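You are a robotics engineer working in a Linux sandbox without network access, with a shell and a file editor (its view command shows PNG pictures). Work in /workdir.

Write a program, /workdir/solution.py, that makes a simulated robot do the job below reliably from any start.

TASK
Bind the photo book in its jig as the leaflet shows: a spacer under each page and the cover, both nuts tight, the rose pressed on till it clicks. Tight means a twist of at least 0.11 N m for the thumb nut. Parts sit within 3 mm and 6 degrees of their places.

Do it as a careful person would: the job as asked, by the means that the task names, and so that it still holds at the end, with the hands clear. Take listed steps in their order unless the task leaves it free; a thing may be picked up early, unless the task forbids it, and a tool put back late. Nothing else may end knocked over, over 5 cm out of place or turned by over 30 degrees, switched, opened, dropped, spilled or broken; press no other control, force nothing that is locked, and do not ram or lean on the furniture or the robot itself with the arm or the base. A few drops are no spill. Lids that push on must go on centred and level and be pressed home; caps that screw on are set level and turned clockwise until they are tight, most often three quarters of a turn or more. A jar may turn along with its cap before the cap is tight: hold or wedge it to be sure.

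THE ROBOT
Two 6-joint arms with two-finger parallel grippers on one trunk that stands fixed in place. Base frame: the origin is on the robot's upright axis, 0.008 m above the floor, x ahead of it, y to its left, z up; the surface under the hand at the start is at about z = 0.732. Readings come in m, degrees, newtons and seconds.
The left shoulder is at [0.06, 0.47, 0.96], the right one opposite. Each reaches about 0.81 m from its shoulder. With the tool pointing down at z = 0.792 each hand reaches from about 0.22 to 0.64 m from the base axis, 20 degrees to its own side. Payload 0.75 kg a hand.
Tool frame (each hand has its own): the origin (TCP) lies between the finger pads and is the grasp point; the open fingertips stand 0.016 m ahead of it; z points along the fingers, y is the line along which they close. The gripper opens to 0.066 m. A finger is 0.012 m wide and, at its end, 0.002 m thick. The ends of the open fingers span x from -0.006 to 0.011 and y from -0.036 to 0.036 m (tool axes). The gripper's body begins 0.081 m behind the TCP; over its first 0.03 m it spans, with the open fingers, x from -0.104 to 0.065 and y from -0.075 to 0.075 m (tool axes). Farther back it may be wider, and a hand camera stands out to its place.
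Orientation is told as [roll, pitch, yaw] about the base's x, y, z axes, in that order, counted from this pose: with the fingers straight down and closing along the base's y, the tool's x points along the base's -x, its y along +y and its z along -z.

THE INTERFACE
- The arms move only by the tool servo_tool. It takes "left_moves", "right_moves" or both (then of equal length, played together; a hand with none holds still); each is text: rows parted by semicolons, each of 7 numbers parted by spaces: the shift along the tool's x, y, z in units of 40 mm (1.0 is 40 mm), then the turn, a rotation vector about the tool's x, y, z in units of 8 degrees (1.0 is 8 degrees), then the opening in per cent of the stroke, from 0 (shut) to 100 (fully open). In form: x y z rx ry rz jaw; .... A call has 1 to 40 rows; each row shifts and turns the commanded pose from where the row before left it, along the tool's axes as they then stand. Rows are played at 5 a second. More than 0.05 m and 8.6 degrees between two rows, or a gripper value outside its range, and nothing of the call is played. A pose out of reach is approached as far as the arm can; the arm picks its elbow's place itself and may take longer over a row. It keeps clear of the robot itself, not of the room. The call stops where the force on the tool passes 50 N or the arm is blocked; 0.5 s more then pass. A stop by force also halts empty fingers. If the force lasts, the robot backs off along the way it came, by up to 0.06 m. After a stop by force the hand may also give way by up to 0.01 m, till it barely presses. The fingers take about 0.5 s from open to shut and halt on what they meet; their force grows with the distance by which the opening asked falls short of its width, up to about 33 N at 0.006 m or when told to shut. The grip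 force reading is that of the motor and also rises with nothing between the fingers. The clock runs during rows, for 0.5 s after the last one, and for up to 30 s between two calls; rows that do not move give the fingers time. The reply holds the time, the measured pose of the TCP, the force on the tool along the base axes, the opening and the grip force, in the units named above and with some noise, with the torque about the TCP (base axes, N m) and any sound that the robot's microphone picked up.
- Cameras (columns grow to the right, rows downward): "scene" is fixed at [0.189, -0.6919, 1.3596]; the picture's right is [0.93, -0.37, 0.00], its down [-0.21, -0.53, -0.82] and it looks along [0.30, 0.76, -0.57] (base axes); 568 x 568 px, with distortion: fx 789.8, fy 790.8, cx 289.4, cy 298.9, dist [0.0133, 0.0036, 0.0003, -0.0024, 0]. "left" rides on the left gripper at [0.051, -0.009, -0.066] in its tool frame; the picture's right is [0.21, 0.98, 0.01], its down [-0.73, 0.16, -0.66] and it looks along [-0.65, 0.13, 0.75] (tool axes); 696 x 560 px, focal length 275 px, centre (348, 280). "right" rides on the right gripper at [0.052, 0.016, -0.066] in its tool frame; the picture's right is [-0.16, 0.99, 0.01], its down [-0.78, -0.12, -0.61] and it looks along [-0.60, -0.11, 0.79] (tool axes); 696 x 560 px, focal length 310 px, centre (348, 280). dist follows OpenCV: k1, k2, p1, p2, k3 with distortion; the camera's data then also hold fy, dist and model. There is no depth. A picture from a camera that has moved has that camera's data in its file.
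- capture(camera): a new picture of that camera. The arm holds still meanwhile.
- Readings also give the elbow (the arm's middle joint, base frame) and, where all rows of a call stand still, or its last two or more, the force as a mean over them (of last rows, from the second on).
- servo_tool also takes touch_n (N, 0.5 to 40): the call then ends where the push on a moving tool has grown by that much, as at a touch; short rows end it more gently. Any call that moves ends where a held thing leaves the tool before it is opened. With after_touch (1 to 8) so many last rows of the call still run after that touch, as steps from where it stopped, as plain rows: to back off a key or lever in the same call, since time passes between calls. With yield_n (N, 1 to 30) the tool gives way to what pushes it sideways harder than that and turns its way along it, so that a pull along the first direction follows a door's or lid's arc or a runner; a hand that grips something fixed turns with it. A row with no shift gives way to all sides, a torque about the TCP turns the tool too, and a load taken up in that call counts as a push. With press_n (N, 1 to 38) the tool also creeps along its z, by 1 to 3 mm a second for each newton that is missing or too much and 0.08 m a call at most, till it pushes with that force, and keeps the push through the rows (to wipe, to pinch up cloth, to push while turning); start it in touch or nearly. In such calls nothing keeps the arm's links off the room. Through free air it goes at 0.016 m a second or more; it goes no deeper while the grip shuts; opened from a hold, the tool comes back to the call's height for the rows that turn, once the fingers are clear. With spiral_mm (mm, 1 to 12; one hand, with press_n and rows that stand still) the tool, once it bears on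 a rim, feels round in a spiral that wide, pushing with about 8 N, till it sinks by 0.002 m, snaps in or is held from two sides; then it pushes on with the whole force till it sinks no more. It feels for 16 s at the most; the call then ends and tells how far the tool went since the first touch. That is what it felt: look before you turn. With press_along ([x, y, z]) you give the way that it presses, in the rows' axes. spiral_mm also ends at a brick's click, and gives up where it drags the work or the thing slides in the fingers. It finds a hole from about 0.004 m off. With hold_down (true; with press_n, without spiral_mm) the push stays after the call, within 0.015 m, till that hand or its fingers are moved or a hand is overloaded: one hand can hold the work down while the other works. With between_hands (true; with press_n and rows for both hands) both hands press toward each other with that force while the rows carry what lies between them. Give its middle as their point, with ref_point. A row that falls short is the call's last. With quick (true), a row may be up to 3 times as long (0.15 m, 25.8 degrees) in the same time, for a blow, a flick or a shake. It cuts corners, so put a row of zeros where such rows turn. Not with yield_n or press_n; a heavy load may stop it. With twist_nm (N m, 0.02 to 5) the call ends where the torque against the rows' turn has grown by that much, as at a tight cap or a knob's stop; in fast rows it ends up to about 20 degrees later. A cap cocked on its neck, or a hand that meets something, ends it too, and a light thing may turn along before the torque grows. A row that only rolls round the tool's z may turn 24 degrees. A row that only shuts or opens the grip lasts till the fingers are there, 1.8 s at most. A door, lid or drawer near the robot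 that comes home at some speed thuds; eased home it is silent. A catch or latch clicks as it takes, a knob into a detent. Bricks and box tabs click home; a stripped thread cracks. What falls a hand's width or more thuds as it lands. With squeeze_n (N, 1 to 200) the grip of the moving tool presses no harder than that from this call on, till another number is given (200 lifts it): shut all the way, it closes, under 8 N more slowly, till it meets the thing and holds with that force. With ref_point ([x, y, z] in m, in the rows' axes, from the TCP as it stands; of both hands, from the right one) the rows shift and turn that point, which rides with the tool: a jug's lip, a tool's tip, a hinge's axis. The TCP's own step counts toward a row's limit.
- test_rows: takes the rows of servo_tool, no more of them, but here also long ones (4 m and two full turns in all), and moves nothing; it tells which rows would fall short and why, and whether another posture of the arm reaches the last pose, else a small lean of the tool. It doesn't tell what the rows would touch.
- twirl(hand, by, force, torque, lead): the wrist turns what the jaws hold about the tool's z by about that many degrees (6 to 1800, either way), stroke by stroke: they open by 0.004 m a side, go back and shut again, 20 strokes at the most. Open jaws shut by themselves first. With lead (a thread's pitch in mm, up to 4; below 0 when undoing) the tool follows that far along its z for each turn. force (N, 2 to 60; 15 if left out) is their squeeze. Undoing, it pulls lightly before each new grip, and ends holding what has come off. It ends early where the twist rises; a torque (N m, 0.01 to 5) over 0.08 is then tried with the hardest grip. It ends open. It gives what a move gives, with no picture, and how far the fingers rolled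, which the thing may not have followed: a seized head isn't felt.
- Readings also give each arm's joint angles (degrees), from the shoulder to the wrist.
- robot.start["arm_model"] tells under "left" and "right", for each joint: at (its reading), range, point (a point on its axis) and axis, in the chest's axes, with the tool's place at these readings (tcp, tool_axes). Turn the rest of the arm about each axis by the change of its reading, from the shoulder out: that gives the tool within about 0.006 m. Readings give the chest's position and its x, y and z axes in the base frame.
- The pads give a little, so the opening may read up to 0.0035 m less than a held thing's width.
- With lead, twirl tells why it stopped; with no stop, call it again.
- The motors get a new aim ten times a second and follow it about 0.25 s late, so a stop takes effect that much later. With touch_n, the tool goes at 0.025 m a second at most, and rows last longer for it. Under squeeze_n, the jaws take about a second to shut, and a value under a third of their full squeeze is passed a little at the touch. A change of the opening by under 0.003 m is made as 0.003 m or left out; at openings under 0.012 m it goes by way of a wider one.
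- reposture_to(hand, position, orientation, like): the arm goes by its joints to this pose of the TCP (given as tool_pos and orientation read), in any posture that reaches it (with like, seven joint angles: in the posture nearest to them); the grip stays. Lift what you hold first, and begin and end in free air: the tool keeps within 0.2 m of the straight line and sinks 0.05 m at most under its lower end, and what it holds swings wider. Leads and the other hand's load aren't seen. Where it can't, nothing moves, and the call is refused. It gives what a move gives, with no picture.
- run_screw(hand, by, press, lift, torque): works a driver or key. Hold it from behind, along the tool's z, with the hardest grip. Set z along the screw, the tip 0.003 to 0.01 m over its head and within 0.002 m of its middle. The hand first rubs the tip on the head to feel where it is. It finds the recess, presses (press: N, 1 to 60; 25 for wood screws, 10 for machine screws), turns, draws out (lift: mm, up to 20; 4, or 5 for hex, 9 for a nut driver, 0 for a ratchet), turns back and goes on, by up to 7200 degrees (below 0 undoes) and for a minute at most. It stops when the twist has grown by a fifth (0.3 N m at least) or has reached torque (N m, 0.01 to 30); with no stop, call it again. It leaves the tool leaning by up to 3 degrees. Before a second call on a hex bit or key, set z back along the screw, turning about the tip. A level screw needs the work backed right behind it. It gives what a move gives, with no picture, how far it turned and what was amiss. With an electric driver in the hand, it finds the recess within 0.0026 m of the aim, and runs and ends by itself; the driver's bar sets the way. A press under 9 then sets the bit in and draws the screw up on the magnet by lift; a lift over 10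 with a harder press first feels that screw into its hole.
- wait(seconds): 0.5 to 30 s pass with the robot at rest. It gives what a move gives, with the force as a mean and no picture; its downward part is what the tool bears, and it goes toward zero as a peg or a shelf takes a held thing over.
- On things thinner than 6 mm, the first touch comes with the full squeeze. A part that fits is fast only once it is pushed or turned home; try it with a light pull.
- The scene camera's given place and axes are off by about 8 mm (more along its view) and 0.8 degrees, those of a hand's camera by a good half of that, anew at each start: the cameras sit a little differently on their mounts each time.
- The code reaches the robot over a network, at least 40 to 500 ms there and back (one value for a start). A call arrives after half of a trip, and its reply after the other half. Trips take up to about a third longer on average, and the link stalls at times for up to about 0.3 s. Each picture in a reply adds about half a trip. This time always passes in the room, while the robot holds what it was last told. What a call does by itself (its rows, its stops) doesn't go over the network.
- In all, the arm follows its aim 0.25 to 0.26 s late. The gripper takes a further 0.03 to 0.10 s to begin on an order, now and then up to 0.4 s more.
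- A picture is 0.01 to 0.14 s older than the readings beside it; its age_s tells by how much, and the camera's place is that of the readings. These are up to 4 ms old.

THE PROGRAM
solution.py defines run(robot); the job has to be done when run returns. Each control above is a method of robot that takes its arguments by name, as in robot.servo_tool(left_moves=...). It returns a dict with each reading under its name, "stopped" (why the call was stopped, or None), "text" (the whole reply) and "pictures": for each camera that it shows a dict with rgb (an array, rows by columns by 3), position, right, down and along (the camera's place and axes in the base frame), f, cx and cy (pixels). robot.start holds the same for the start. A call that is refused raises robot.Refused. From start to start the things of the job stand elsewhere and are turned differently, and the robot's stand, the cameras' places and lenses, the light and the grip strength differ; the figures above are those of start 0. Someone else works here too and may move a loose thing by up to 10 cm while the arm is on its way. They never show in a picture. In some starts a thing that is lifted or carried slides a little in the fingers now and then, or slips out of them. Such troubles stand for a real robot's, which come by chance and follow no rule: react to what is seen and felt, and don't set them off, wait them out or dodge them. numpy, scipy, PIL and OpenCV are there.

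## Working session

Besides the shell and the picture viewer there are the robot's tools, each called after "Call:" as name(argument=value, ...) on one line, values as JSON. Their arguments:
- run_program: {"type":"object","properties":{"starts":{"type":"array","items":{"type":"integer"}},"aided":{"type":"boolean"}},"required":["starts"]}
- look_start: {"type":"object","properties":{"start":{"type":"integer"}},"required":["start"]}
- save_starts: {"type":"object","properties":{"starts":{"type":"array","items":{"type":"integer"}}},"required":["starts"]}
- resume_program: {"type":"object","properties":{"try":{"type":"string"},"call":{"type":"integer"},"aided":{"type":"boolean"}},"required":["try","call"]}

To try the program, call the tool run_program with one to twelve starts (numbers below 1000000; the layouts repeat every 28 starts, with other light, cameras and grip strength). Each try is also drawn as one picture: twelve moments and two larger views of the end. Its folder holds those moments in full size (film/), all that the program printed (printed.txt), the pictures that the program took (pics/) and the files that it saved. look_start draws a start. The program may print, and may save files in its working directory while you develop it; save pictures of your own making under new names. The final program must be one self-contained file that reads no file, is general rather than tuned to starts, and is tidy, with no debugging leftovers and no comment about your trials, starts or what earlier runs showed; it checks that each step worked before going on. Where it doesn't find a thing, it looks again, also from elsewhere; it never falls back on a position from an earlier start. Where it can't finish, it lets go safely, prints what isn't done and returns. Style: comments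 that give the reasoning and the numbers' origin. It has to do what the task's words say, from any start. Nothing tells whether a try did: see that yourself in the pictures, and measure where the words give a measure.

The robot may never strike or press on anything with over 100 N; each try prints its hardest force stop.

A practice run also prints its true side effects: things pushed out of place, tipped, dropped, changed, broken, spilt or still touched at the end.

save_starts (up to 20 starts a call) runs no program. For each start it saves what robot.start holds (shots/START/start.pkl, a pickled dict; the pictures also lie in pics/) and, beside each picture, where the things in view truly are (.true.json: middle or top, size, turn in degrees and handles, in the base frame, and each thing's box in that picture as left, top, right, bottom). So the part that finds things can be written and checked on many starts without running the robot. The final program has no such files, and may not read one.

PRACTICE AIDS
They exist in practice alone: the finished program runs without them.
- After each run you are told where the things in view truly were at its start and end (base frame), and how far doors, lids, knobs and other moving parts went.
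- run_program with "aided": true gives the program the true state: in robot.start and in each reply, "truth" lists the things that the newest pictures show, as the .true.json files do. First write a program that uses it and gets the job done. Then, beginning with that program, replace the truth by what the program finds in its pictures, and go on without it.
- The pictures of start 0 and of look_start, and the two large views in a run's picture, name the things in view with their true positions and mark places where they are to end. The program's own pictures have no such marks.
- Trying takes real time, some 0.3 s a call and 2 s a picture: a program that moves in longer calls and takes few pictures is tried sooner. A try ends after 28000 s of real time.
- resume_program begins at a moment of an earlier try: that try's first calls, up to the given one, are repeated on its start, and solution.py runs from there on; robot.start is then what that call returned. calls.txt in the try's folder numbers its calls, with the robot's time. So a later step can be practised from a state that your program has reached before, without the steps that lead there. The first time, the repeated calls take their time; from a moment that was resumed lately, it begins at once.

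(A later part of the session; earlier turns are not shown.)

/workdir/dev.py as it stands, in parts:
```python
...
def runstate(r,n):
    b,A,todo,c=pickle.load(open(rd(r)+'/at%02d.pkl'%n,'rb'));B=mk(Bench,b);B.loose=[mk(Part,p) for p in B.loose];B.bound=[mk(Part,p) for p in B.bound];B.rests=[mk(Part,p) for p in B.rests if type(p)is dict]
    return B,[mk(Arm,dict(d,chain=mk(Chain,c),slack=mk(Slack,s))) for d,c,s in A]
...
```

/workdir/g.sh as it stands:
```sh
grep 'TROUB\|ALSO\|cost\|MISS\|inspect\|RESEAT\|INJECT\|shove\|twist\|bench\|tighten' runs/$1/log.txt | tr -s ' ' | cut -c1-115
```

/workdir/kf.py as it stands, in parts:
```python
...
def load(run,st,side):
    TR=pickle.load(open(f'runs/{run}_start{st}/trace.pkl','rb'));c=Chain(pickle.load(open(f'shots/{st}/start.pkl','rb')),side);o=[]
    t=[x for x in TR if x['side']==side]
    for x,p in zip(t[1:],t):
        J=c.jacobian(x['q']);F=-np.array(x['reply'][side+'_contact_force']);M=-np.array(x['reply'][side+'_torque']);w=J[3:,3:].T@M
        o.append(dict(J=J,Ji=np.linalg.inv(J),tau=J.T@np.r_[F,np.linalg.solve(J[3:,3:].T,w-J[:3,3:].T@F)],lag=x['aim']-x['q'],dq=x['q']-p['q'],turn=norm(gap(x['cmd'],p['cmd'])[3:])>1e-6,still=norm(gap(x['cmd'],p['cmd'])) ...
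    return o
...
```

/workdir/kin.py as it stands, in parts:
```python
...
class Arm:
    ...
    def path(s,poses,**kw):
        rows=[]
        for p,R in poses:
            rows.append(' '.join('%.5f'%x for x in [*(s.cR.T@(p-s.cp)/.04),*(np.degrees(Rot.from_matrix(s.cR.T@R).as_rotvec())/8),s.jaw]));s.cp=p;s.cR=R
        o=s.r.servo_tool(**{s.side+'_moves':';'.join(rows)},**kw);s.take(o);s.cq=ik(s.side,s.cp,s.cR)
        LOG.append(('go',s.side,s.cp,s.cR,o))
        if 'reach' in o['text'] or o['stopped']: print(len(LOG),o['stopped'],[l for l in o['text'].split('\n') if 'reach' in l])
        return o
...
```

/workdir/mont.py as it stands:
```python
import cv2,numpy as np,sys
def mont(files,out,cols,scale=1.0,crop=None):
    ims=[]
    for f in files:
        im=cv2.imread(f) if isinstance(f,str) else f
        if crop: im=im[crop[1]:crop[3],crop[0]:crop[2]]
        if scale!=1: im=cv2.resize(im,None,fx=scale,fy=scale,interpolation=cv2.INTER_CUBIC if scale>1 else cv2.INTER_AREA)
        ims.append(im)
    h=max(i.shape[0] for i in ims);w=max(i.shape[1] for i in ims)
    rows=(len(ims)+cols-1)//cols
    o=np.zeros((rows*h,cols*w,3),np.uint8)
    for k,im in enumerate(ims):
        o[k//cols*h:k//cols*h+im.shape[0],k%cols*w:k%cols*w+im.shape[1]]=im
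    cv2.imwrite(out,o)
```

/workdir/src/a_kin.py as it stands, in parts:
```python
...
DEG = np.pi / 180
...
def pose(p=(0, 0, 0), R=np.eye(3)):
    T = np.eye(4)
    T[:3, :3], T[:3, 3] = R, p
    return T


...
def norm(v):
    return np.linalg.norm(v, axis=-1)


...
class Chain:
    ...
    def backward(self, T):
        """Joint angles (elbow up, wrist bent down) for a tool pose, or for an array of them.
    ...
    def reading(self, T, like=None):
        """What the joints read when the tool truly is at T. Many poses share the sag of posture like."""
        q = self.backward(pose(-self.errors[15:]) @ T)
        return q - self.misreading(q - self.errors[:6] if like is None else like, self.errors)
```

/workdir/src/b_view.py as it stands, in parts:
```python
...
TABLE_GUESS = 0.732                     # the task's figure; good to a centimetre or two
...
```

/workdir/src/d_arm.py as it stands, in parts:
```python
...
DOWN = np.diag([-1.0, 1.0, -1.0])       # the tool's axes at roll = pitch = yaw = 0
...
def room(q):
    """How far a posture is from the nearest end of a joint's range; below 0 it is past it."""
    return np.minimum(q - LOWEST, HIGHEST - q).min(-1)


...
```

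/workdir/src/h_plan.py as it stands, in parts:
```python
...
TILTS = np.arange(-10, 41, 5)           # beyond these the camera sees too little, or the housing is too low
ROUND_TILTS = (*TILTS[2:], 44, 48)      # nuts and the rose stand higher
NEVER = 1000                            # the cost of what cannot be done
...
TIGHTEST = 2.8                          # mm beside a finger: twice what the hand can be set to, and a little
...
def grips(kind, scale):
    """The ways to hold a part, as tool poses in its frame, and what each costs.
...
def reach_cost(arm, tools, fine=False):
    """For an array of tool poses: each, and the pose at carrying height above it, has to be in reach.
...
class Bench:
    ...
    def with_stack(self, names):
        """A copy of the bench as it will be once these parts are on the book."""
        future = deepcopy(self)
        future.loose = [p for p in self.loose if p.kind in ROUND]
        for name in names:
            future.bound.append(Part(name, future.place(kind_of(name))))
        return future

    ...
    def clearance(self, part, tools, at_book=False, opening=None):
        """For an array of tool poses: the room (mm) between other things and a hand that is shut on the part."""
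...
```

Call:
run_program(starts=[168,169,170,173,174,175,179,182,183,185,187,192])

```text
start 168: the program ran to its end; ended at 2272 s after 1132 calls; force stops 0; side effects: none; picture: runs/050_start168/film.png
truly, at the start (base frame, m): spacer strip middle [0.301, 0.062, 0.733], turned 2.0 degrees; book page middle [0.51, -0.247, 0.745], turned 68.0 degrees; spacer strip middle [0.308, -0.004, 0.744], turned -2.0 degrees; book page middle [0.31, 0.158, 0.744], turned 93.0 degrees; spacer strip middle [0.306, -0.039, 0.744], turned 10.0 degrees; book page middle [0.402, 0.159, 0.744], turned -105.0 degrees; spacer strip middle [0.303, -0.063, 0.744], turned 1.0 degrees; book page middle [0.44, -0.195, 0.745], turned 86.0 degrees; spacer strip middle [0.316, -0.11, 0.744], turned 16.0 degrees; book cover middle [0.508, 0.168, 0.742], turned -8.0 degrees; thumb nut middle [0.596, -0.052, 0.737], turned -133.0 degrees; thumb nut middle [0.621, -0.22, 0.737], turned -175.0 degrees; rose button middle [0.574, -0.007, 0.739], turned -81.0 degrees; dress form middle [0.313, 0.256, 0.747], turned -33.0 degrees; board rest middle [0.315, -0.059, 0.737], turned 6.0 degrees; board rest middle [0.402, 0.159, 0.736], turned -89.0 degrees
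truly, at the end (base frame, m): spacer strip middle [0.498, -0.032, 0.762], turned 94.0 degrees; book page middle [0.479, -0.033, 0.741], turned -85.0 degrees; book page middle [0.479, -0.033, 0.748], turned -86.0 degrees; book page middle [0.479, -0.033, 0.754], turned -86.0 degrees; book page middle [0.479, -0.033, 0.761], turned -86.0 degrees; book cover middle [0.479, -0.033, 0.768], turned -86.0 degrees; thumb nut middle [0.495, 0.001, 0.772], turned -68.0 degrees; thumb nut middle [0.5, -0.066, 0.772], turned -69.0 degrees; rose button middle [0.472, -0.034, 0.774], turned -41.0 degrees; pink mailer left front ear middle [0.309, -0.411, 0.733], turned to -0.0 degrees (shut 90.0, open 0.0); shop base middle [0.325, 0.516, 0.739], turned -85.0 degrees; shop counter middle [0.295, 0.355, 0.747], turned -59.0 degrees; pink mailer front wall middle [0.309, -0.507, 0.733], turned to 0.0 degrees (shut 90.0, open 0.0); pink mailer left outer wall middle [0.387, -0.397, 0.733], turned to -0.0 degrees (shut 90.0, open 0.0); chimney middle [0.419, 0.402, 0.748], turned -111.0 degrees; pink mailer middle [0.388, -0.506, 0.733], turned -89.0 degrees
truly, parts that move: pink mailer left inner wall turns from 90 (shut) to 0 (open) degrees: -0 at the start, -0 to -0 on the way, -0 at the end; pink mailer left front ear turns from 90 (shut) to 0 (open) degrees: -0 at the start, -0 to -0 on the way, -0 at the end; pink mailer front wall turns from 90 (shut) to 0 (open) degrees: 0 at the start, 0 to 0 on the way, 0 at the end; pink mailer left outer wall turns from 90 (shut) to 0 (open) degrees: -0 at the start, -0 to -0 on the way, -0 at the end; pink mailer left lid wing turns from 90 (shut) to 0 (open) degrees: 0 at the start, 0 to 0 on the way, 0 at the end
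The book is bound, the rose has clicked, and both nuts are tight.

start 169: the program ran to its end; ended at 2178 s after 1331 calls; force stops 0; side effects: none; picture: runs/050_start169/film.png
truly, at the start (base frame, m): spacer strip middle [0.304, 0.11, 0.747], turned 4.0 degrees; book page middle [0.415, -0.174, 0.759], turned -82.0 degrees; spacer strip middle [0.318, 0.07, 0.757], turned 5.0 degrees; book page middle [0.501, -0.154, 0.759], turned 98.0 degrees; spacer strip middle [0.32, 0.008, 0.757], turned 13.0 degrees; book page middle [0.312, 0.203, 0.758], turned -95.0 degrees; spacer strip middle [0.324, -0.013, 0.757], turned 13.0 degrees; book page middle [0.488, 0.176, 0.758], turned -105.0 degrees; spacer strip middle [0.324, -0.044, 0.757], turned 2.0 degrees; book cover middle [0.399, 0.191, 0.759], turned -113.0 degrees; thumb nut middle [0.564, 0.179, 0.751], turned -67.0 degrees; thumb nut middle [0.57, -0.108, 0.751], turned -112.0 degrees; rose button middle [0.571, -0.028, 0.753], turned 43.0 degrees; board rest middle [0.324, -0.002, 0.75], turned 4.0 degrees; board rest middle [0.459, -0.163, 0.75], turned -79.0 degrees; pink mailer left inner wall middle [0.389, -0.288, 0.747], turned to -0.0 degrees (shut 90.0, open 0.0)
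truly, at the end (base frame, m): book cover middle [0.482, 0.038, 0.783], turned -84.0 degrees; thumb nut middle [0.498, 0.074, 0.788], turned 105.0 degrees; thumb nut middle [0.506, 0.004, 0.788], turned 52.0 degrees; rose button middle [0.475, 0.037, 0.79], turned 11.0 degrees; shop counter middle [0.302, 0.451, 0.761], turned -59.0 degrees; pink mailer front wall middle [0.304, -0.461, 0.747], turned to 0.0 degrees (shut 90.0, open 0.0); dress form middle [0.295, 0.36, 0.763], turned -70.0 degrees; rose pot middle [0.384, 0.388, 0.76], turned -135.0 degrees; pink mailer left front ear middle [0.309, -0.365, 0.747], turned to -0.0 degrees (shut 90.0, open 0.0); pink mailer middle [0.383, -0.464, 0.747], turned -92.0 degrees; chimney middle [0.411, 0.464, 0.761], turned -37.0 degrees; pink mailer right front ear middle [0.302, -0.557, 0.747], turned to -0.0 degrees (shut 90.0, open 0.0); pink mailer left outer wall middle [0.387, -0.355, 0.747], turned to -0.0 degrees (shut 90.0, open 0.0); rose pot middle [0.454, 0.448, 0.76], turned -114.0 degrees; shop base middle [0.342, 0.597, 0.752], turned -91.0 degrees; pink mailer right outer wall middle [0.379, -0.573, 0.747], turned to -0.0 degrees (shut 90.0, open 0.0)
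truly, parts that move: pink mailer left inner wall turns from 90 (shut) to 0 (open) degrees: -0 at the start, -0 to -0 on the way, -0 at the end; pink mailer left wall top turns from 90 (shut) to 0 (open) degrees: -0 at the start, -0 to -0 on the way, -0 at the end; pink mailer left front ear turns from 90 (shut) to 0 (open) degrees: -0 at the start, -0 to -0 on the way, -0 at the end; pink mailer left outer wall turns from 90 (shut) to 0 (open) degrees: -0 at the start, -0 to -0 on the way, -0 at the end; pink mailer front wall turns from 90 (shut) to 0 (open) degrees: 0 at the start, 0 to 0 on the way, 0 at the end; pink mailer right front ear turns from 90 (shut) to 0 (open) degrees: -0 at the start, -0 to -0 on the way, -0 at the end; pink mailer right outer wall turns from 90 (shut) to 0 (open) degrees: -0 at the start, -0 to -0 on the way, -0 at the end
Looking again, since the part is no longer where it was.
Looking again, since the fingers did not get down beside the part.
The book is bound, the rose has clicked, and both nuts are tight.

start 170: the program ran to its end; ended at 1910 s after 1144 calls; force stops 0; side effects: none; picture: runs/050_start170/film.png
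truly, at the start (base frame, m): spacer strip middle [0.345, 0.152, 0.761], turned 8.0 degrees; book page middle [0.372, 0.276, 0.763], turned -98.0 degrees; spacer strip middle [0.349, 0.126, 0.761], turned 17.0 degrees; book page middle [0.498, -0.132, 0.763], turned -76.0 degrees; spacer strip middle [0.365, 0.074, 0.761], turned -3.0 degrees; book page middle [0.461, 0.256, 0.763], turned -114.0 degrees; spacer strip middle [0.36, 0.03, 0.761], turned -4.0 degrees; book page middle [0.341, -0.194, 0.763], turned 114.0 degrees; spacer strip middle [0.373, -0.039, 0.76], turned 8.0 degrees; book cover middle [0.421, -0.155, 0.763], turned -71.0 degrees; thumb nut middle [0.578, 0.013, 0.755], turned 68.0 degrees; thumb nut middle [0.575, -0.077, 0.755], turned 86.0 degrees; rose button middle [0.597, 0.146, 0.757], turned 83.0 degrees; board rest middle [0.422, -0.166, 0.754], turned 113.0 degrees; board rest middle [0.344, 0.043, 0.754], turned 1.0 degrees; pink mailer left inner wall middle [0.384, -0.285, 0.75], turned to -0.0 degrees (shut 90.0, open 0.0)
truly, at the end (base frame, m): book cover middle [0.495, 0.042, 0.787], turned -89.0 degrees; thumb nut middle [0.514, 0.077, 0.791], turned -115.0 degrees; thumb nut middle [0.514, 0.008, 0.791], turned -30.0 degrees; rose button middle [0.487, 0.042, 0.794], turned 38.0 degrees; pink mailer front wall middle [0.293, -0.456, 0.75], turned to 0.0 degrees (shut 90.0, open 0.0); shop counter middle [0.372, 0.447, 0.764], turned -92.0 degrees; pink mailer middle [0.372, -0.461, 0.75], turned -94.0 degrees; dress form middle [0.363, 0.38, 0.765], turned -56.0 degrees; pink mailer left front ear middle [0.3, -0.36, 0.75], turned to -0.0 degrees (shut 90.0, open 0.0); pink mailer right front ear middle [0.288, -0.552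, 0.75], turned to -0.0 degrees (shut 90.0, open 0.0); chimney middle [0.433, 0.453, 0.766], turned -122.0 degrees; pink mailer left outer wall middle [0.379, -0.352, 0.75], turned to -0.0 degrees (shut 90.0, open 0.0); rose pot middle [0.439, 0.402, 0.763], turned -92.0 degrees; pink mailer right outer wall middle [0.365, -0.57, 0.75], turned to -0.0 degrees (shut 90.0, open 0.0); pink mailer back wall middle [0.451, -0.466, 0.75], turned to -0.0 degrees (shut 90.0, open 0.0); pink mailer left wall top middle [0.381, -0.318, 0.75], turned to -0.0 degrees (shut 90.0, open 0.0)
truly, parts that move: pink mailer left inner wall turns from 90 (shut) to 0 (open) degrees: -0 at the start, -0 to -0 on the way, -0 at the end; pink mailer left wall top turns from 90 (shut) to 0 (open) degrees: -0 at the start, -0 to -0 on the way, -0 at the end; pink mailer front wall turns from 90 (shut) to 0 (open) degrees: 0 at the start, 0 to 0 on the way, 0 at the end; pink mailer left front ear turns from 90 (shut) to 0 (open) degrees: -0 at the start, -0 to -0 on the way, -0 at the end; pink mailer right front ear turns from 90 (shut) to 0 (open) degrees: -0 at the start, -0 to -0 on the way, -0 at the end; pink mailer left outer wall turns from 90 (shut) to 0 (open) degrees: -0 at the start, -0 to -0 on the way, -0 at the end; pink mailer right outer wall turns from 90 (shut) to 0 (open) degrees: -0 at the start, -0 to -0 on the way, -0 at the end; pink mailer back wall turns from 90 (shut) to 0 (open) degrees: -0 at the start, -0 to -0 on the way, -0 at the end
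Looking again, since the left arm stopped short: stopped in row 35 (left hand): the held thing left the tool; the commanded pose is now the measured one.
The book is bound, the rose has clicked, and both nuts are tight.

start 173: the program ran to its end; ended at 2226 s after 1148 calls; force stops 0; side effects: none; picture: runs/050_start173/film.png
truly, at the start (base frame, m): spacer strip middle [0.32, 0.131, 0.752], turned 23.0 degrees; book page middle [0.464, -0.161, 0.754], turned 114.0 degrees; spacer strip middle [0.336, 0.065, 0.752], turned 7.0 degrees; book page middle [0.317, 0.249, 0.753], turned 96.0 degrees; spacer strip middle [0.338, 0.001, 0.752], turned -3.0 degrees; book page middle [0.379, -0.165, 0.754], turned 110.0 degrees; spacer strip middle [0.345, -0.031, 0.752], turned 18.0 degrees; book page middle [0.479, 0.212, 0.753], turned 91.0 degrees; spacer strip middle [0.36, -0.055, 0.752], turned 28.0 degrees; book cover middle [0.396, 0.255, 0.753], turned -89.0 degrees; thumb nut middle [0.273, -0.251, 0.745], turned -26.0 degrees; thumb nut middle [0.578, -0.067, 0.745], turned 120.0 degrees; rose button middle [0.525, 0.155, 0.747], turned 92.0 degrees; dress form middle [0.305, 0.358, 0.756], turned -45.0 degrees; shop counter middle [0.273, 0.399, 0.754], turned -120.0 degrees; rose pot middle [0.399, 0.372, 0.756], turned -36.0 degrees
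truly, at the end (base frame, m): book page middle [0.467, 0.025, 0.75], turned -87.0 degrees; book page middle [0.467, 0.025, 0.756], turned -87.0 degrees; book page middle [0.467, 0.025, 0.763], turned -87.0 degrees; book page middle [0.467, 0.025, 0.769], turned -87.0 degrees; book cover middle [0.467, 0.025, 0.776], turned -86.0 degrees; thumb nut middle [0.488, -0.008, 0.781], turned 18.0 degrees; thumb nut middle [0.484, 0.059, 0.781], turned 20.0 degrees; rose button middle [0.46, 0.024, 0.783], turned -159.0 degrees; shop counter middle [0.273, 0.399, 0.754], turned -120.0 degrees; chimney middle [0.397, 0.429, 0.756], turned -98.0 degrees; pink mailer left front ear middle [0.319, -0.443, 0.741], turned to -0.0 degrees (shut 90.0, open 0.0); dress form middle [0.305, 0.358, 0.756], turned -45.0 degrees; rose pot middle [0.399, 0.372, 0.756], turned -36.0 degrees; pink mailer front wall middle [0.318, -0.539, 0.741], turned to 0.0 degrees (shut 90.0, open 0.0); pink mailer left outer wall middle [0.397, -0.431, 0.741], turned to -0.0 degrees (shut 90.0, open 0.0); pink mailer left wall top middle [0.398, -0.397, 0.741], turned to -0.0 degrees (shut 90.0, open 0.0)
truly, parts that move: pink mailer left inner wall turns from 90 (shut) to 0 (open) degrees: -0 at the start, -0 to -0 on the way, -0 at the end; pink mailer left outer wall turns from 90 (shut) to 0 (open) degrees: -0 at the start, -0 to -0 on the way, -0 at the end; pink mailer left front ear turns from 90 (shut) to 0 (open) degrees: -0 at the start, -0 to -0 on the way, -0 at the end; pink mailer front wall turns from 90 (shut) to 0 (open) degrees: 0 at the start, 0 to 0 on the way, 0 at the end; pink mailer left wall top turns from 90 (shut) to 0 (open) degrees: -0 at the start, -0 to -0 on the way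, -0 at the end
The book is bound, the rose has clicked, and both nuts are tight.

start 174: the program ran to its end; ended at 1638 s after 1023 calls; force stops 0; side effects: none; picture: runs/050_start174/film.png
truly, at the start (base frame, m): spacer strip middle [0.321, 0.085, 0.746], turned 10.0 degrees; book page middle [0.589, 0.162, 0.758], turned -84.0 degrees; spacer strip middle [0.335, 0.037, 0.756], turned 18.0 degrees; book page middle [0.425, 0.183, 0.758], turned -88.0 degrees; spacer strip middle [0.344, 0.017, 0.756], turned 25.0 degrees; book page middle [0.538, -0.191, 0.758], turned -99.0 degrees; spacer strip middle [0.341, -0.032, 0.756], turned -1.0 degrees; book page middle [0.508, 0.175, 0.758], turned -92.0 degrees; spacer strip middle [0.357, -0.068, 0.756], turned 8.0 degrees; book cover middle [0.43, -0.194, 0.758], turned -104.0 degrees; thumb nut middle [0.62, -0.064, 0.75], turned -117.0 degrees; thumb nut middle [0.422, 0.026, 0.75], turned -135.0 degrees; rose button middle [0.502, -0.081, 0.752], turned 68.0 degrees; board rest middle [0.356, -0.029, 0.749], turned 0.0 degrees; board rest middle [0.49, -0.189, 0.75], turned -94.0 degrees; pink mailer left inner wall middle [0.364, -0.367, 0.746], turned to -0.0 degrees (shut 90.0, open 0.0)
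truly, at the end (base frame, m): book page middle [0.503, 0.001, 0.754], turned -91.0 degrees; book page middle [0.503, 0.001, 0.761], turned -92.0 degrees; book page middle [0.503, 0.001, 0.767], turned -92.0 degrees; book page middle [0.503, 0.001, 0.774], turned -91.0 degrees; book cover middle [0.503, 0.002, 0.781], turned -92.0 degrees; thumb nut middle [0.618, 0.008, 0.75], turned -91.0 degrees; thumb nut middle [0.521, -0.033, 0.786], turned 114.0 degrees; rose button middle [0.502, -0.081, 0.752], turned 68.0 degrees; shop counter middle [0.381, 0.436, 0.761], turned -138.0 degrees; pink mailer left front ear middle [0.31, -0.465, 0.746], turned to -0.0 degrees (shut 90.0, open 0.0); pink mailer left outer wall middle [0.382, -0.432, 0.746], turned to -0.0 degrees (shut 90.0, open 0.0); pink mailer left wall top middle [0.373, -0.399, 0.746], turned to -0.0 degrees (shut 90.0, open 0.0); pink mailer left inner wall middle [0.364, -0.367, 0.746], turned to -0.0 degrees (shut 90.0, open 0.0); pink mailer front wall middle [0.336, -0.558, 0.746], turned to 0.0 degrees (shut 90.0, open 0.0); pink mailer middle [0.412, -0.537, 0.746], turned -74.0 degrees; chimney middle [0.463, 0.443, 0.762], turned -122.0 degrees
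truly, parts that move: pink mailer left inner wall turns from 90 (shut) to 0 (open) degrees: -0 at the start, -0 to -0 on the way, -0 at the end; pink mailer left front ear turns from 90 (shut) to 0 (open) degrees: -0 at the start, -0 to -0 on the way, -0 at the end; pink mailer left outer wall turns from 90 (shut) to 0 (open) degrees: -0 at the start, -0 to -0 on the way, -0 at the end; pink mailer left wall top turns from 90 (shut) to 0 (open) degrees: -0 at the start, -0 to -0 on the way, -0 at the end; pink mailer left lid wing turns from 90 (shut) to 0 (open) degrees: 0 at the start, 0 to 0 on the way, 0 at the end; pink mailer front wall turns from 90 (shut) to 0 (open) degrees: 0 at the start, 0 to 0 on the way, 0 at the end
Looking again, since the part is no longer where it was.
Looking again, since no hand can take the nut part as it seems to lie.
Looking again, since no hand can take the nut part as it seems to lie.
Looking again, since no hand can take the nut part as it seems to lie.
Looking again, since no hand can take the nut part as it seems to lie.
Looking again, since no hand can take the nut part as it seems to lie.
Looking again, since no hand can take the nut part as it seems to lie.
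Not done: nut, rose (7 tries at it failed).

start 175: the program ran to its end; ended at 1566 s after 967 calls; force stops 0; side effects: none; picture: runs/050_start175/film.png
truly, at the start (base frame, m): spacer strip middle [0.306, 0.159, 0.757], turned -4.0 degrees; book page middle [0.487, 0.262, 0.757], turned 74.0 degrees; spacer strip middle [0.31, 0.102, 0.757], turned 16.0 degrees; book page middle [0.394, -0.121, 0.757], turned -70.0 degrees; spacer strip middle [0.32, 0.073, 0.757], turned 14.0 degrees; book page middle [0.478, -0.103, 0.757], turned 93.0 degrees; spacer strip middle [0.33, 0.028, 0.757], turned 12.0 degrees; book page middle [0.4, 0.261, 0.757], turned 72.0 degrees; spacer strip middle [0.328, -0.015, 0.757], turned 12.0 degrees; book cover middle [0.575, 0.253, 0.758], turned -86.0 degrees; thumb nut middle [0.416, 0.085, 0.75], turned -78.0 degrees; thumb nut middle [0.602, 0.022, 0.75], turned 170.0 degrees; rose button middle [0.47, -0.023, 0.752], turned -4.0 degrees; board rest middle [0.489, 0.261, 0.749], turned -91.0 degrees; board rest middle [0.322, 0.059, 0.75], turned 21.0 degrees; book back board middle [0.481, 0.077, 0.767], turned -84.0 degrees
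truly, at the end (base frame, m): book page middle [0.481, 0.077, 0.754], turned -85.0 degrees; book page middle [0.481, 0.077, 0.761], turned -85.0 degrees; book page middle [0.481, 0.078, 0.768], turned -85.0 degrees; book page middle [0.481, 0.077, 0.774], turned -85.0 degrees; book cover middle [0.481, 0.077, 0.781], turned -85.0 degrees; thumb nut middle [0.503, 0.045, 0.786], turned -81.0 degrees; thumb nut middle [0.496, 0.112, 0.786], turned -12.0 degrees; rose button middle [0.473, 0.077, 0.788], turned -85.0 degrees; shop counter middle [0.277, 0.483, 0.762], turned -69.0 degrees; dress form middle [0.305, 0.38, 0.76], turned -59.0 degrees; chimney middle [0.379, 0.485, 0.76], turned -101.0 degrees; pink mailer front wall middle [0.315, -0.486, 0.746], turned to 0.0 degrees (shut 90.0, open 0.0); pink mailer left front ear middle [0.261, -0.406, 0.746], turned to -0.0 degrees (shut 90.0, open 0.0); rose pot middle [0.407, 0.419, 0.761], turned -144.0 degrees; pink mailer middle [0.38, -0.441, 0.746], turned -56.0 degrees; pink mailer left outer wall middle [0.318, -0.351, 0.746], turned to -0.0 degrees (shut 90.0, open 0.0)
truly, parts that move: pink mailer left lid wing turns from 90 (shut) to 0 (open) degrees: 0 at the start, 0 to 0 on the way, 0 at the end; pink mailer front wall turns from 90 (shut) to 0 (open) degrees: 0 at the start, 0 to 0 on the way, 0 at the end; pink mailer left front ear turns from 90 (shut) to 0 (open) degrees: -0 at the start, -0 to -0 on the way, -0 at the end; pink mailer left inner wall turns from 90 (shut) to 0 (open) degrees: -0 at the start, -0 to -0 on the way, -0 at the end; pink mailer left outer wall turns from 90 (shut) to 0 (open) degrees: -0 at the start, -0 to -0 on the way, -0 at the end
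Looking again, since the fingers did not get down beside the part.
The book is bound, the rose has clicked, and both nuts are tight.

start 179: the program ran to its end; ended at 1888 s after 909 calls; force stops 0; side effects: none; picture: runs/050_start179/film.png
truly, at the start (base frame, m): spacer strip middle [0.371, -0.041, 0.753], turned 20.0 degrees; book page middle [0.517, -0.353, 0.755], turned 105.0 degrees; spacer strip middle [0.357, -0.081, 0.753], turned 16.0 degrees; book page middle [0.398, 0.067, 0.755], turned -89.0 degrees; spacer strip middle [0.379, -0.144, 0.753], turned 8.0 degrees; book page middle [0.588, 0.066, 0.755], turned 97.0 degrees; spacer strip middle [0.369, -0.187, 0.753], turned 5.0 degrees; book page middle [0.494, 0.061, 0.755], turned -82.0 degrees; spacer strip middle [0.373, -0.235, 0.751], turned 5.0 degrees; book cover middle [0.428, -0.366, 0.755], turned -68.0 degrees; thumb nut middle [0.316, -0.293, 0.747], turned 132.0 degrees; thumb nut middle [0.276, -0.184, 0.747], turned 170.0 degrees; rose button middle [0.614, -0.128, 0.749], turned 78.0 degrees; dress form middle [0.388, 0.196, 0.757], turned -130.0 degrees; board rest middle [0.493, 0.066, 0.747], turned -93.0 degrees; board rest middle [0.474, -0.366, 0.746], turned -73.0 degrees
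truly, at the end (base frame, m): book page middle [0.504, -0.158, 0.751], turned -95.0 degrees; book page middle [0.503, -0.158, 0.758], turned -95.0 degrees; book page middle [0.504, -0.158, 0.765], turned -95.0 degrees; book page middle [0.504, -0.157, 0.772], turned -95.0 degrees; book cover middle [0.504, -0.157, 0.779], turned -95.0 degrees; thumb nut middle [0.52, -0.194, 0.784], turned -52.0 degrees; thumb nut middle [0.526, -0.124, 0.784], turned -18.0 degrees; rose button middle [0.496, -0.156, 0.786], turned 141.0 degrees; pink mailer left inner wall middle [0.372, -0.503, 0.743], turned to -0.0 degrees (shut 90.0, open 0.0); pink mailer left wall top middle [0.372, -0.536, 0.743], turned to -0.0 degrees (shut 90.0, open 0.0); pink mailer left front ear middle [0.295, -0.584, 0.743], turned to -0.0 degrees (shut 90.0, open 0.0); pink mailer left outer wall middle [0.373, -0.57, 0.743], turned to -0.0 degrees (shut 90.0, open 0.0); shop base middle [0.493, 0.406, 0.749], turned -88.0 degrees; shop counter middle [0.416, 0.267, 0.756], turned -92.0 degrees; board rest middle [0.474, -0.366, 0.746], turned -73.0 degrees; pink mailer left back ear middle [0.451, -0.582, 0.743], turned to 0.0 degrees (shut 90.0, open 0.0)
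truly, parts that move: pink mailer left inner wall turns from 90 (shut) to 0 (open) degrees: -0 at the start, -0 to -0 on the way, -0 at the end; pink mailer left wall top turns from 90 (shut) to 0 (open) degrees: -0 at the start, -0 to -0 on the way, -0 at the end; pink mailer left outer wall turns from 90 (shut) to 0 (open) degrees: -0 at the start, -0 to -0 on the way, -0 at the end; pink mailer left front ear turns from 90 (shut) to 0 (open) degrees: -0 at the start, -0 to -0 on the way, -0 at the end; pink mailer left back ear turns from 90 (shut) to 0 (open) degrees: 0 at the start, 0 to 0 on the way, 0 at the end
The book is bound, the rose has clicked, and both nuts are tight.

start 182: the program ran to its end; ended at 1848 s after 976 calls; force stops 0; side effects: none; picture: runs/050_start182/film.png
truly, at the start (base frame, m): spacer strip middle [0.33, 0.115, 0.74], turned -20.0 degrees; book page middle [0.302, 0.224, 0.751], turned 81.0 degrees; spacer strip middle [0.314, 0.07, 0.749], turned -20.0 degrees; book page middle [0.423, -0.188, 0.75], turned -77.0 degrees; spacer strip middle [0.3, 0.046, 0.75], turned -33.0 degrees; book page middle [0.325, -0.207, 0.75], turned -82.0 degrees; spacer strip middle [0.278, -0.004, 0.75], turned -27.0 degrees; book page middle [0.383, 0.21, 0.751], turned -92.0 degrees; spacer strip middle [0.266, -0.064, 0.747], turned -20.0 degrees; book cover middle [0.489, 0.196, 0.752], turned -81.0 degrees; thumb nut middle [0.531, 0.129, 0.743], turned 129.0 degrees; thumb nut middle [0.534, -0.002, 0.743], turned -176.0 degrees; rose button middle [0.528, -0.04, 0.745], turned 83.0 degrees; board rest middle [0.389, 0.209, 0.743], turned -100.0 degrees; book back board middle [0.451, 0.003, 0.76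], turned -95.0 degrees; board rest middle [0.3, -0.016, 0.743], turned 12.0 degrees
truly, at the end (base frame, m): spacer strip middle [0.469, 0.002, 0.762], turned 85.0 degrees; book page middle [0.451, 0.003, 0.748], turned -94.0 degrees; spacer strip middle [0.47, 0.001, 0.769], turned 85.0 degrees; book page middle [0.45, 0.003, 0.754], turned -94.0 degrees; spacer strip middle [0.47, 0.001, 0.749], turned -95.0 degrees; book page middle [0.451, 0.003, 0.761], turned -95.0 degrees; spacer strip middle [0.469, 0.001, 0.756], turned -94.0 degrees; book page middle [0.451, 0.004, 0.768], turned -95.0 degrees; book cover middle [0.451, 0.003, 0.775], turned -95.0 degrees; thumb nut middle [0.466, -0.033, 0.779], turned -160.0 degrees; thumb nut middle [0.472, 0.036, 0.779], turned 111.0 degrees; rose button middle [0.443, 0.004, 0.782], turned 117.0 degrees; shop counter middle [0.354, 0.438, 0.752], turned -75.0 degrees; pink mailer back wall middle [0.326, -0.483, 0.739], turned to -0.0 degrees (shut 90.0, open 0.0); pink mailer left back ear middle [0.276, -0.4, 0.739], turned to 0.0 degrees (shut 90.0, open 0.0); pink mailer middle [0.257, -0.523, 0.739], turned -59.0 degrees
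truly, parts that move: pink mailer back wall turns from 90 (shut) to 0 (open) degrees: -0 at the start, -0 to -0 on the way, -0 at the end; pink mailer left back ear turns from 90 (shut) to 0 (open) degrees: 0 at the start, 0 to 0 on the way, 0 at the end; pink mailer lid turns from 90 (shut) to 0 (open) degrees: -0 at the start, -0 to -0 on the way, -0 at the end; pink mailer left lid wing turns from 90 (shut) to 0 (open) degrees: 0 at the start, 0 to 0 on the way, 0 at the end
Looking again, since the part is no longer where it was.
The book is bound, the rose has clicked, and both nuts are tight.

start 183: the program ran to its end; ended at 1838 s after 923 calls; force stops 0; side effects: none; picture: runs/050_start183/film.png
truly, at the start (base frame, m): spacer strip middle [0.291, -0.018, 0.745], turned -2.0 degrees; book page middle [0.321, 0.107, 0.745], turned -85.0 degrees; spacer strip middle [0.31, -0.064, 0.745], turned 28.0 degrees; book page middle [0.398, 0.105, 0.745], turned 100.0 degrees; spacer strip middle [0.304, -0.099, 0.745], turned 12.0 degrees; book page middle [0.478, 0.094, 0.745], turned -88.0 degrees; spacer strip middle [0.318, -0.126, 0.745], turned 17.0 degrees; book page middle [0.372, -0.299, 0.745], turned -95.0 degrees; spacer strip middle [0.323, -0.16, 0.745], turned 11.0 degrees; book cover middle [0.291, -0.287, 0.746], turned -93.0 degrees; thumb nut middle [0.482, -0.21, 0.738], turned 150.0 degrees; thumb nut middle [0.589, -0.199, 0.738], turned -84.0 degrees; rose button middle [0.573, -0.053, 0.74], turned -97.0 degrees; lace reel middle [0.489, -0.409, 0.74], turned 61.0 degrees; board rest middle [0.398, 0.102, 0.737], turned -93.0 degrees; board rest middle [0.327, -0.295, 0.737], turned -102.0 degrees
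truly, at the end (base frame, m): spacer strip middle [0.474, -0.108, 0.763], turned -95.0 degrees; book page middle [0.455, -0.107, 0.742], turned -95.0 degrees; book page middle [0.455, -0.107, 0.749], turned -96.0 degrees; spacer strip middle [0.474, -0.108, 0.757], turned -96.0 degrees; book page middle [0.455, -0.107, 0.755], turned -96.0 degrees; spacer strip middle [0.474, -0.109, 0.737], turned -96.0 degrees; book page middle [0.455, -0.107, 0.762], turned -96.0 degrees; spacer strip middle [0.474, -0.109, 0.75], turned -96.0 degrees; book cover middle [0.455, -0.106, 0.769], turned -96.0 degrees; thumb nut middle [0.471, -0.143, 0.774], turned -166.0 degrees; thumb nut middle [0.478, -0.074, 0.774], turned 82.0 degrees; rose button middle [0.448, -0.105, 0.776], turned -65.0 degrees; pink mailer left inner wall middle [0.242, -0.448, 0.733], turned to -0.0 degrees (shut 90.0, open 0.0); pink mailer left wall top middle [0.248, -0.481, 0.733], turned to -0.0 degrees (shut 90.0, open 0.0); pink mailer left back ear middle [0.334, -0.512, 0.733], turned to 0.0 degrees (shut 90.0, open 0.0); pink mailer left outer wall middle [0.255, -0.514, 0.733], turned to -0.0 degrees (shut 90.0, open 0.0)
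truly, parts that move: pink mailer left inner wall turns from 90 (shut) to 0 (open) degrees: -0 at the start, -0 to -0 on the way, -0 at the end; pink mailer left wall top turns from 90 (shut) to 0 (open) degrees: -0 at the start, -0 to -0 on the way, -0 at the end; pink mailer left back ear turns from 90 (shut) to 0 (open) degrees: 0 at the start, 0 to 0 on the way, 0 at the end; pink mailer left outer wall turns from 90 (shut) to 0 (open) degrees: -0 at the start, -0 to -0 on the way, -0 at the end
The book is bound, the rose has clicked, and both nuts are tight.

start 185: the program ran to its end; ended at 1344 s after 796 calls; force stops 0; side effects: none; picture: runs/050_start185/film.png
truly, at the start (base frame, m): spacer strip middle [0.287, 0.198, 0.746], turned -7.0 degrees; book page middle [0.526, 0.259, 0.748], turned 73.0 degrees; spacer strip middle [0.292, 0.164, 0.746], turned 9.0 degrees; book page middle [0.43, 0.281, 0.748], turned -110.0 degrees; spacer strip middle [0.298, 0.089, 0.746], turned 16.0 degrees; book page middle [0.429, -0.093, 0.748], turned -74.0 degrees; spacer strip middle [0.299, 0.045, 0.746], turned 8.0 degrees; book page middle [0.339, 0.291, 0.748], turned 83.0 degrees; spacer strip middle [0.301, 0.021, 0.746], turned 1.0 degrees; book cover middle [0.345, -0.126, 0.748], turned -70.0 degrees; thumb nut middle [0.506, -0.058, 0.74], turned 112.0 degrees; thumb nut middle [0.262, -0.048, 0.74], turned -142.0 degrees; rose button middle [0.48, -0.025, 0.742], turned 53.0 degrees; board rest middle [0.429, 0.277, 0.739], turned -101.0 degrees; board rest middle [0.298, 0.101, 0.74], turned 4.0 degrees; book back board middle [0.44, 0.075, 0.756], turned -86.0 degrees
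truly, at the end (base frame, m): book cover middle [0.44, 0.075, 0.77], turned -85.0 degrees; thumb nut middle [0.456, 0.11, 0.775], turned -35.0 degrees; thumb nut middle [0.461, 0.043, 0.775], turned 85.0 degrees; rose button middle [0.433, 0.075, 0.777], turned -41.0 degrees; shop counter middle [0.257, 0.473, 0.75], turned -121.0 degrees; chimney middle [0.367, 0.505, 0.752], turned -45.0 degrees; rose pot middle [0.376, 0.427, 0.749], turned -87.0 degrees; dress form middle [0.276, 0.367, 0.751], turned -127.0 degrees; pink mailer right outer wall middle [0.297, -0.494, 0.736], turned to -0.0 degrees (shut 90.0, open 0.0); pink mailer middle [0.344, -0.395, 0.736], turned -116.0 degrees; pink mailer right front ear middle [0.232, -0.448, 0.736], turned to -0.0 degrees (shut 90.0, open 0.0); pink mailer right wall top middle [0.283, -0.524, 0.736], turned to -0.0 degrees (shut 90.0, open 0.0); pink mailer front wall middle [0.273, -0.361, 0.736], turned to 0.0 degrees (shut 90.0, open 0.0); pink mailer right back ear middle [0.373, -0.516, 0.736], turned to 0.0 degrees (shut 90.0, open 0.0); rose pot middle [0.427, 0.484, 0.749], turned -68.0 degrees; pink mailer right inner wall middle [0.268, -0.554, 0.736], turned to -0.0 degrees (shut 90.0, open 0.0)
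truly, parts that move: pink mailer left inner wall turns from 90 (shut) to 0 (open) degrees: -0 at the start, -0 to -0 on the way, -0 at the end; pink mailer left wall top turns from 90 (shut) to 0 (open) degrees: -0 at the start, -0 to -0 on the way, -0 at the end; pink mailer front wall turns from 90 (shut) to 0 (open) degrees: 0 at the start, 0 to 0 on the way, 0 at the end; pink mailer right outer wall turns from 90 (shut) to 0 (open) degrees: -0 at the start, -0 to -0 on the way, -0 at the end; pink mailer right front ear turns from 90 (shut) to 0 (open) degrees: -0 at the start, -0 to -0 on the way, -0 at the end; pink mailer left front ear turns from 90 (shut) to 0 (open) degrees: -0 at the start, -0 to -0 on the way, -0 at the end; pink mailer left outer wall turns from 90 (shut) to 0 (open) degrees: -0 at the start, -0 to -0 on the way, -0 at the end; pink mailer right wall top turns from 90 (shut) to 0 (open) degrees: -0 at the start, -0 to -0 on the way, -0 at the end
The book is bound, the rose has clicked, and both nuts are tight.

start 187: the program ran to its end; ended at 1772 s after 1139 calls; force stops 0; side effects: none; picture: runs/050_start187/film.png
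truly, at the start (base frame, m): spacer strip middle [0.332, 0.11, 0.748], turned -8.0 degrees; book page middle [0.343, 0.227, 0.749], turned 105.0 degrees; spacer strip middle [0.33, 0.077, 0.748], turned -9.0 degrees; book page middle [0.307, -0.184, 0.75], turned 100.0 degrees; spacer strip middle [0.327, 0.061, 0.748], turned -7.0 degrees; book page middle [0.441, 0.223, 0.749], turned -97.0 degrees; spacer strip middle [0.313, 0.009, 0.748], turned 3.0 degrees; book page middle [0.391, -0.186, 0.75], turned 81.0 degrees; spacer strip middle [0.316, -0.055, 0.748], turned -2.0 degrees; book cover middle [0.544, 0.21, 0.749], turned 95.0 degrees; thumb nut middle [0.418, -0.03, 0.741], turned -69.0 degrees; thumb nut middle [0.488, 0.136, 0.741], turned 74.0 degrees; rose button middle [0.587, 0.022, 0.743], turned -174.0 degrees; board rest middle [0.348, -0.188, 0.741], turned -93.0 degrees; board rest middle [0.32, 0.038, 0.741], turned -2.0 degrees; book back board middle [0.47, 0.015, 0.758], turned -90.0 degrees
truly, at the end (base frame, m): book page middle [0.47, 0.015, 0.745], turned -90.0 degrees; book page middle [0.47, 0.015, 0.752], turned -91.0 degrees; book page middle [0.47, 0.015, 0.758], turned -90.0 degrees; book page middle [0.471, 0.016, 0.765], turned -91.0 degrees; book cover middle [0.47, 0.016, 0.772], turned -90.0 degrees; thumb nut middle [0.488, -0.018, 0.776], turned 147.0 degrees; thumb nut middle [0.489, 0.049, 0.776], turned -8.0 degrees; rose button middle [0.463, 0.016, 0.778], turned 129.0 degrees; pink mailer front wall middle [0.272, -0.489, 0.737], turned to 0.0 degrees (shut 90.0, open 0.0); pink mailer left front ear middle [0.273, -0.393, 0.737], turned to -0.0 degrees (shut 90.0, open 0.0); pink mailer middle [0.351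, -0.489, 0.737], turned -90.0 degrees; pink mailer left outer wall middle [0.351, -0.38, 0.737], turned to -0.0 degrees (shut 90.0, open 0.0); pink mailer left wall top middle [0.351, -0.346, 0.737], turned to -0.0 degrees (shut 90.0, open 0.0); pink mailer right front ear middle [0.273, -0.585, 0.737], turned to -0.0 degrees (shut 90.0, open 0.0); pink mailer back wall middle [0.43, -0.489, 0.737], turned to -0.0 degrees (shut 90.0, open 0.0); pink mailer left back ear middle [0.429, -0.392, 0.737], turned to 0.0 degrees (shut 90.0, open 0.0)
truly, parts that move: pink mailer left inner wall turns from 90 (shut) to 0 (open) degrees: -0 at the start, -0 to -0 on the way, -0 at the end; pink mailer front wall turns from 90 (shut) to 0 (open) degrees: 0 at the start, 0 to 0 on the way, 0 at the end; pink mailer left front ear turns from 90 (shut) to 0 (open) degrees: -0 at the start, -0 to -0 on the way, -0 at the end; pink mailer left wall top turns from 90 (shut) to 0 (open) degrees: -0 at the start, -0 to -0 on the way, -0 at the end; pink mailer left outer wall turns from 90 (shut) to 0 (open) degrees: -0 at the start, -0 to -0 on the way, -0 at the end; pink mailer right front ear turns from 90 (shut) to 0 (open) degrees: -0 at the start, -0 to -0 on the way, -0 at the end; pink mailer back wall turns from 90 (shut) to 0 (open) degrees: -0 at the start, -0 to -0 on the way, -0 at the end; pink mailer left back ear turns from 90 (shut) to 0 (open) degrees: 0 at the start, 0 to 0 on the way, 0 at the end
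The book is bound, the rose has clicked, and both nuts are tight.

start 192: the program ran to its end; ended at 2272 s after 1352 calls; force stops 0; side effects: none; picture: runs/050_start192/film.png
truly, at the start (base frame, m): spacer strip middle [0.356, -0.027, 0.759], turned 17.0 degrees; book page middle [0.381, -0.319, 0.761], turned -58.0 degrees; spacer strip middle [0.355, -0.079, 0.759], turned -5.0 degrees; book page middle [0.426, 0.128, 0.76], turned -83.0 degrees; spacer strip middle [0.367, -0.107, 0.759], turned 2.0 degrees; book page middle [0.455, -0.277, 0.761], turned -55.0 degrees; spacer strip middle [0.359, -0.156, 0.759], turned 5.0 degrees; book page middle [0.518, 0.134, 0.76], turned -74.0 degrees; spacer strip middle [0.362, -0.2, 0.758], turned 5.0 degrees; book cover middle [0.349, 0.127, 0.761], turned -87.0 degrees; thumb nut middle [0.434, -0.065, 0.753], turned -151.0 degrees; thumb nut middle [0.606, 0.068, 0.753], turned 98.0 degrees; rose button middle [0.468, 0.017, 0.755], turned -143.0 degrees; dress form middle [0.405, 0.255, 0.763], turned -54.0 degrees; board rest middle [0.378, -0.104, 0.752], turned 11.0 degrees; rose pot middle [0.453, 0.275, 0.762], turned -124.0 degrees
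truly, at the end (base frame, m): book page middle [0.525, -0.066, 0.758], turned -84.0 degrees; book page middle [0.526, -0.067, 0.765], turned -84.0 degrees; spacer strip middle [0.545, -0.065, 0.766], turned -84.0 degrees; book page middle [0.526, -0.066, 0.771], turned -84.0 degrees; book page middle [0.526, -0.066, 0.778], turned -84.0 degrees; book cover middle [0.525, -0.067, 0.786], turned -84.0 degrees; thumb nut middle [0.549, -0.1, 0.79], turned 137.0 degrees; thumb nut middle [0.541, -0.03, 0.79], turned -161.0 degrees; rose button middle [0.517, -0.068, 0.793], turned 149.0 degrees; shop base middle [0.391, 0.489, 0.755], turned -106.0 degrees; pink mailer left front ear middle [0.393, -0.453, 0.749], turned to -0.0 degrees (shut 90.0, open 0.0); pink mailer front wall middle [0.391, -0.549, 0.749], turned to 0.0 degrees (shut 90.0, open 0.0); pink mailer left outer wall middle [0.471, -0.441, 0.749], turned to -0.0 degrees (shut 90.0, open 0.0); chimney middle [0.453, 0.327, 0.764], turned -98.0 degrees; pink mailer left wall top middle [0.471, -0.407, 0.749], turned to -0.0 degrees (shut 90.0, open 0.0); street lamp middle [0.367, 0.666, 0.794], turned -83.0 degrees
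truly, parts that move: pink mailer left front ear turns from 90 (shut) to 0 (open) degrees: -0 at the start, -0 to -0 on the way, -0 at the end; pink mailer front wall turns from 90 (shut) to 0 (open) degrees: 0 at the start, 0 to 0 on the way, 0 at the end; pink mailer left outer wall turns from 90 (shut) to 0 (open) degrees: -0 at the start, -0 to -0 on the way, -0 at the end; pink mailer left inner wall turns from 90 (shut) to 0 (open) degrees: -0 at the start, -0 to -0 on the way, -0 at the end; pink mailer left wall top turns from 90 (shut) to 0 (open) degrees: -0 at the start, -0 to -0 on the way, -0 at the end
The book is bound, the rose has clicked, and both nuts are tight.
```

```bash
cd /workdir; ./g.sh 050_start174 | tail -14 | head -9; sed -n '/def runstate/,/^def /p' dev.py | head -12; cat > /tmp/t.py <<'E'
import sys,os;sys.path.insert(0,'/workdir');os.chdir('/workdir')
from dev import *
B,A=runstate('050_start174',11)
p=[p for p in B.loose if p.kind=='nut'][0];print(p.T[:3,3],B.book[:3,3],A[0].leaflet)
p.T[:2,3]+=[-.002,.072]
G,own=grips('nut',B.scale)
for arm in A:
    T=p.T@G;rc=reach_cost(arm,T);cl=B.clearance(p,T)
    like = arm.chain.backward(pose([0.45, 0.1 * arm.sign, TABLE_GUESS], DOWN))
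    q=arm.chain.reading(T,like)
    for g in range(len(own)):
        k=room(q[:,g]).argmax()
        if room(q[k,g])>-6*DEG: print(arm.side,ROUND_TILTS[g%11],g//11,'room %.1f'%(room(q[k,g])/DEG),(q[k,g]/DEG).round(),'rc %.0f'%rc[k,g],'cl %.1f'%cl[k,g],'ok',[(int(j),round(cl[j,g],1)) for j in np.where(rc[:,g]<NEVER)[0]])
E
python /tmp/t.py
```

```text
111 cover right cost 0.3 [ 428.27 -195.09 761.96] tilt 25 u 15 t 806.0
119 MISSED [0.55 1.15]
128 nut right cost 2.3 [421.77 25.88 760.06] tilt 15 u -4 t 882.2
140 inspect [ 0.27 0.31 0.12 -0.25 -0.15 0.02] q0.96 seat [ 0.11 -0.34 -0.28 -0.25 -0.15 0.17]
140 tighten right tilt 20 span 88 t 949.6
207 twist 0.115 proud -0.22
207 nut right cost 11.1 [619.21 -64.59 760.06] tilt 35 u -6 t 1504.0
209 TROUBLE mount the part is no longer where it was
213 TROUBLE mount no hand can take the nut part as it seems to lie
def runstate(r,n):
    b,A,todo,c=pickle.load(open(rd(r)+'/at%02d.pkl'%n,'rb'));B=mk(Bench,b);B.loose=[mk(Part,p) for p in B.loose];B.bound=[mk(Part,p) for p in B.bound];B.rests=[mk(Part,p) for p in B.rests if type(p)is dict]
    return B,[mk(Arm,dict(d,chain=mk(Chain,c),slack=mk(Slack,s))) for d,c,s in A]
def snap(*a): pass
[ 0.62 -0.06  0.76] [0.5  0.   0.75] [-0.9   0.02  0.44  0.3 ]
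right 40 0 room -5.7 [  43.   75.   29.   -8.   36. -173.] rc 1000 cl -8.9 ok []
right 44 0 room -1.8 [  43.   71.   39.  -10.   26. -171.] rc 1000 cl -12.7 ok []
right 48 0 room 0.3 [  43.   69.   46.  -13.   17. -167.] rc 6 cl -12.7 ok [(29, np.float64(-12.7)), (30, np.float64(-12.3))]
right 40 1 room -5.0 [  43.   74.   29.   -8.   36. -173.] rc 1000 cl -4.5 ok []
right 44 1 room -1.2 [  43.   70.   39.  -10.   26. -171.] rc 1000 cl -10.4 ok []
right 48 1 room 1.0 [  43.   68.   46.  -13.   17. -167.] rc 5 cl -12.7 ok [(29, np.float64(-12.7)), (30, np.float64(-11.9))]
left 40 0 room -1.2 [ -39.   70.   38.   -7.   33. -166.] rc 1000 cl 1.7 ok []
left 44 0 room 1.5 [ -38.   67.   45.  -11.   24. -162.] rc 4 cl -4.1 ok [(17, np.float64(-2.0)), (18, np.float64(-4.1)), (20, np.float64(-12.2))]
left 48 0 room 3.1 [ -38.   66.   51.  -17.   16. -156.] rc 2 cl -12.3 ok [(17, np.float64(-12.3)), (18, np.float64(-12.3)), (20, np.float64(-12.6)), (21, np.float64(-12.5))]
left 40 1 room -0.6 [ -39.   70.   38.   -7.   33. -166.] rc 1000 cl 6.1 ok []
left 44 1 room 2.1 [ -38.   67.   46.  -10.   24. -162.] rc 3 cl -0.1 ok [(17, np.float64(2.7)), (18, np.float64(-0.1)), (20, np.float64(-12.1))]
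left 48 1 room 3.7 [ -38.   65.   51.  -17.   17. -156.] rc 1 cl -7.5 ok [(16, np.float64(-7.5)), (17, np.float64(-7.5)), (18, np.float64(-7.5)), (20, np.float64(-11.4)), (21, np.float64(-12.1))]
```

```bash
cd /workdir && cat > t34.py <<'E'
from dev import *
import dev
for tl in [(*TILTS[2:],44,48),(*TILTS[2:-1],38,40,42,44,46,48)]:
  dev.ROUND_TILTS=tl
  for r in ['050_start174','046_start156','050_start170','050_start192']:
    B,A=runstate(r,7 if '156' in r else 11)
    if '156' in r: B=B.with_stack(['green','spacer','cover','nut'])
    out=[]
    for kind in ('nut','rose'):
        p=[p for p in B.loose if p.kind==kind][0];G,own=grips(kind,B.scale);bad=[];L=B.loose;B.loose=[p]
        for x in np.arange(.56,.70,.01):
          for y in np.arange(-.14,.141,.01):
            d=min(norm(a.chain.shoulder[:2]-[x,y]) for a in A)
            if d>.73 or x<B.book[0,3]+.06 or d<.66: continue
            p.T[:2,3]=x,y;T=p.T@G;rc=np.min([reach_cost(a,T) for a in A],0)<NEVER
            if not rc.any() or B.clearance(p,T[rc]).max()<TIGHTEST: bad.append(d)
        out.append((kind,len(bad),round(min(bad,default=0),3)));B.loose=L
    print(len(tl),r,B.book[:2,3],out)
E
time python t34.py; grep -n "range" -A0 -r src/*.py | grep -i joint; python - <<'E'
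import pickle
s=pickle.load(open('/workdir/shots/0/start.pkl','rb'));print(s['arm_model']['left']['range'])
E
```

```text
11 050_start174 [0.5 0. ] [('nut', 26, np.float64(0.687)), ('rose', 26, np.float64(0.687))]
11 046_start156 [0.52 0.02] [('nut', 21, np.float64(0.689)), ('rose', 22, np.float64(0.682))]
11 050_start170 [0.5  0.04] [('nut', 7, np.float64(0.673)), ('rose', 8, np.float64(0.666))]
11 050_start192 [ 0.52 -0.07] [('nut', 24, np.float64(0.67)), ('rose', 23, np.float64(0.67))]
14 050_start174 [0.5 0. ] [('nut', 13, np.float64(0.687)), ('rose', 13, np.float64(0.687))]
14 046_start156 [0.52 0.02] [('nut', 17, np.float64(0.689)), ('rose', 18, np.float64(0.682))]
14 050_start170 [0.5  0.04] [('nut', 7, np.float64(0.673)), ('rose', 7, np.float64(0.673))]
14 050_start192 [ 0.52 -0.07] [('nut', 24, np.float64(0.67)), ('rose', 23, np.float64(0.67))]
src/d_arm.py:6:# Joint ranges, a little inside arm_model's, and clear of the stretched elbow and wrist.
src/d_arm.py:25:    """How far a posture is from the nearest end of a joint's range; below 0 it is past it."""
src/i_hand.py:374:        for force in range(1, 26, 3):           # with the joints' friction, that is short of the 50 N stop
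[[-175.0, 175.0], [-104.0, 70.0], [0.0, 0.0], [2.0, 178.0], [-175.0, 175.0], [-105.0, 126.0], [-175.0, 175.0]]
real	1m2.360s
user	1m1.553s
sys	0m0.935s
```

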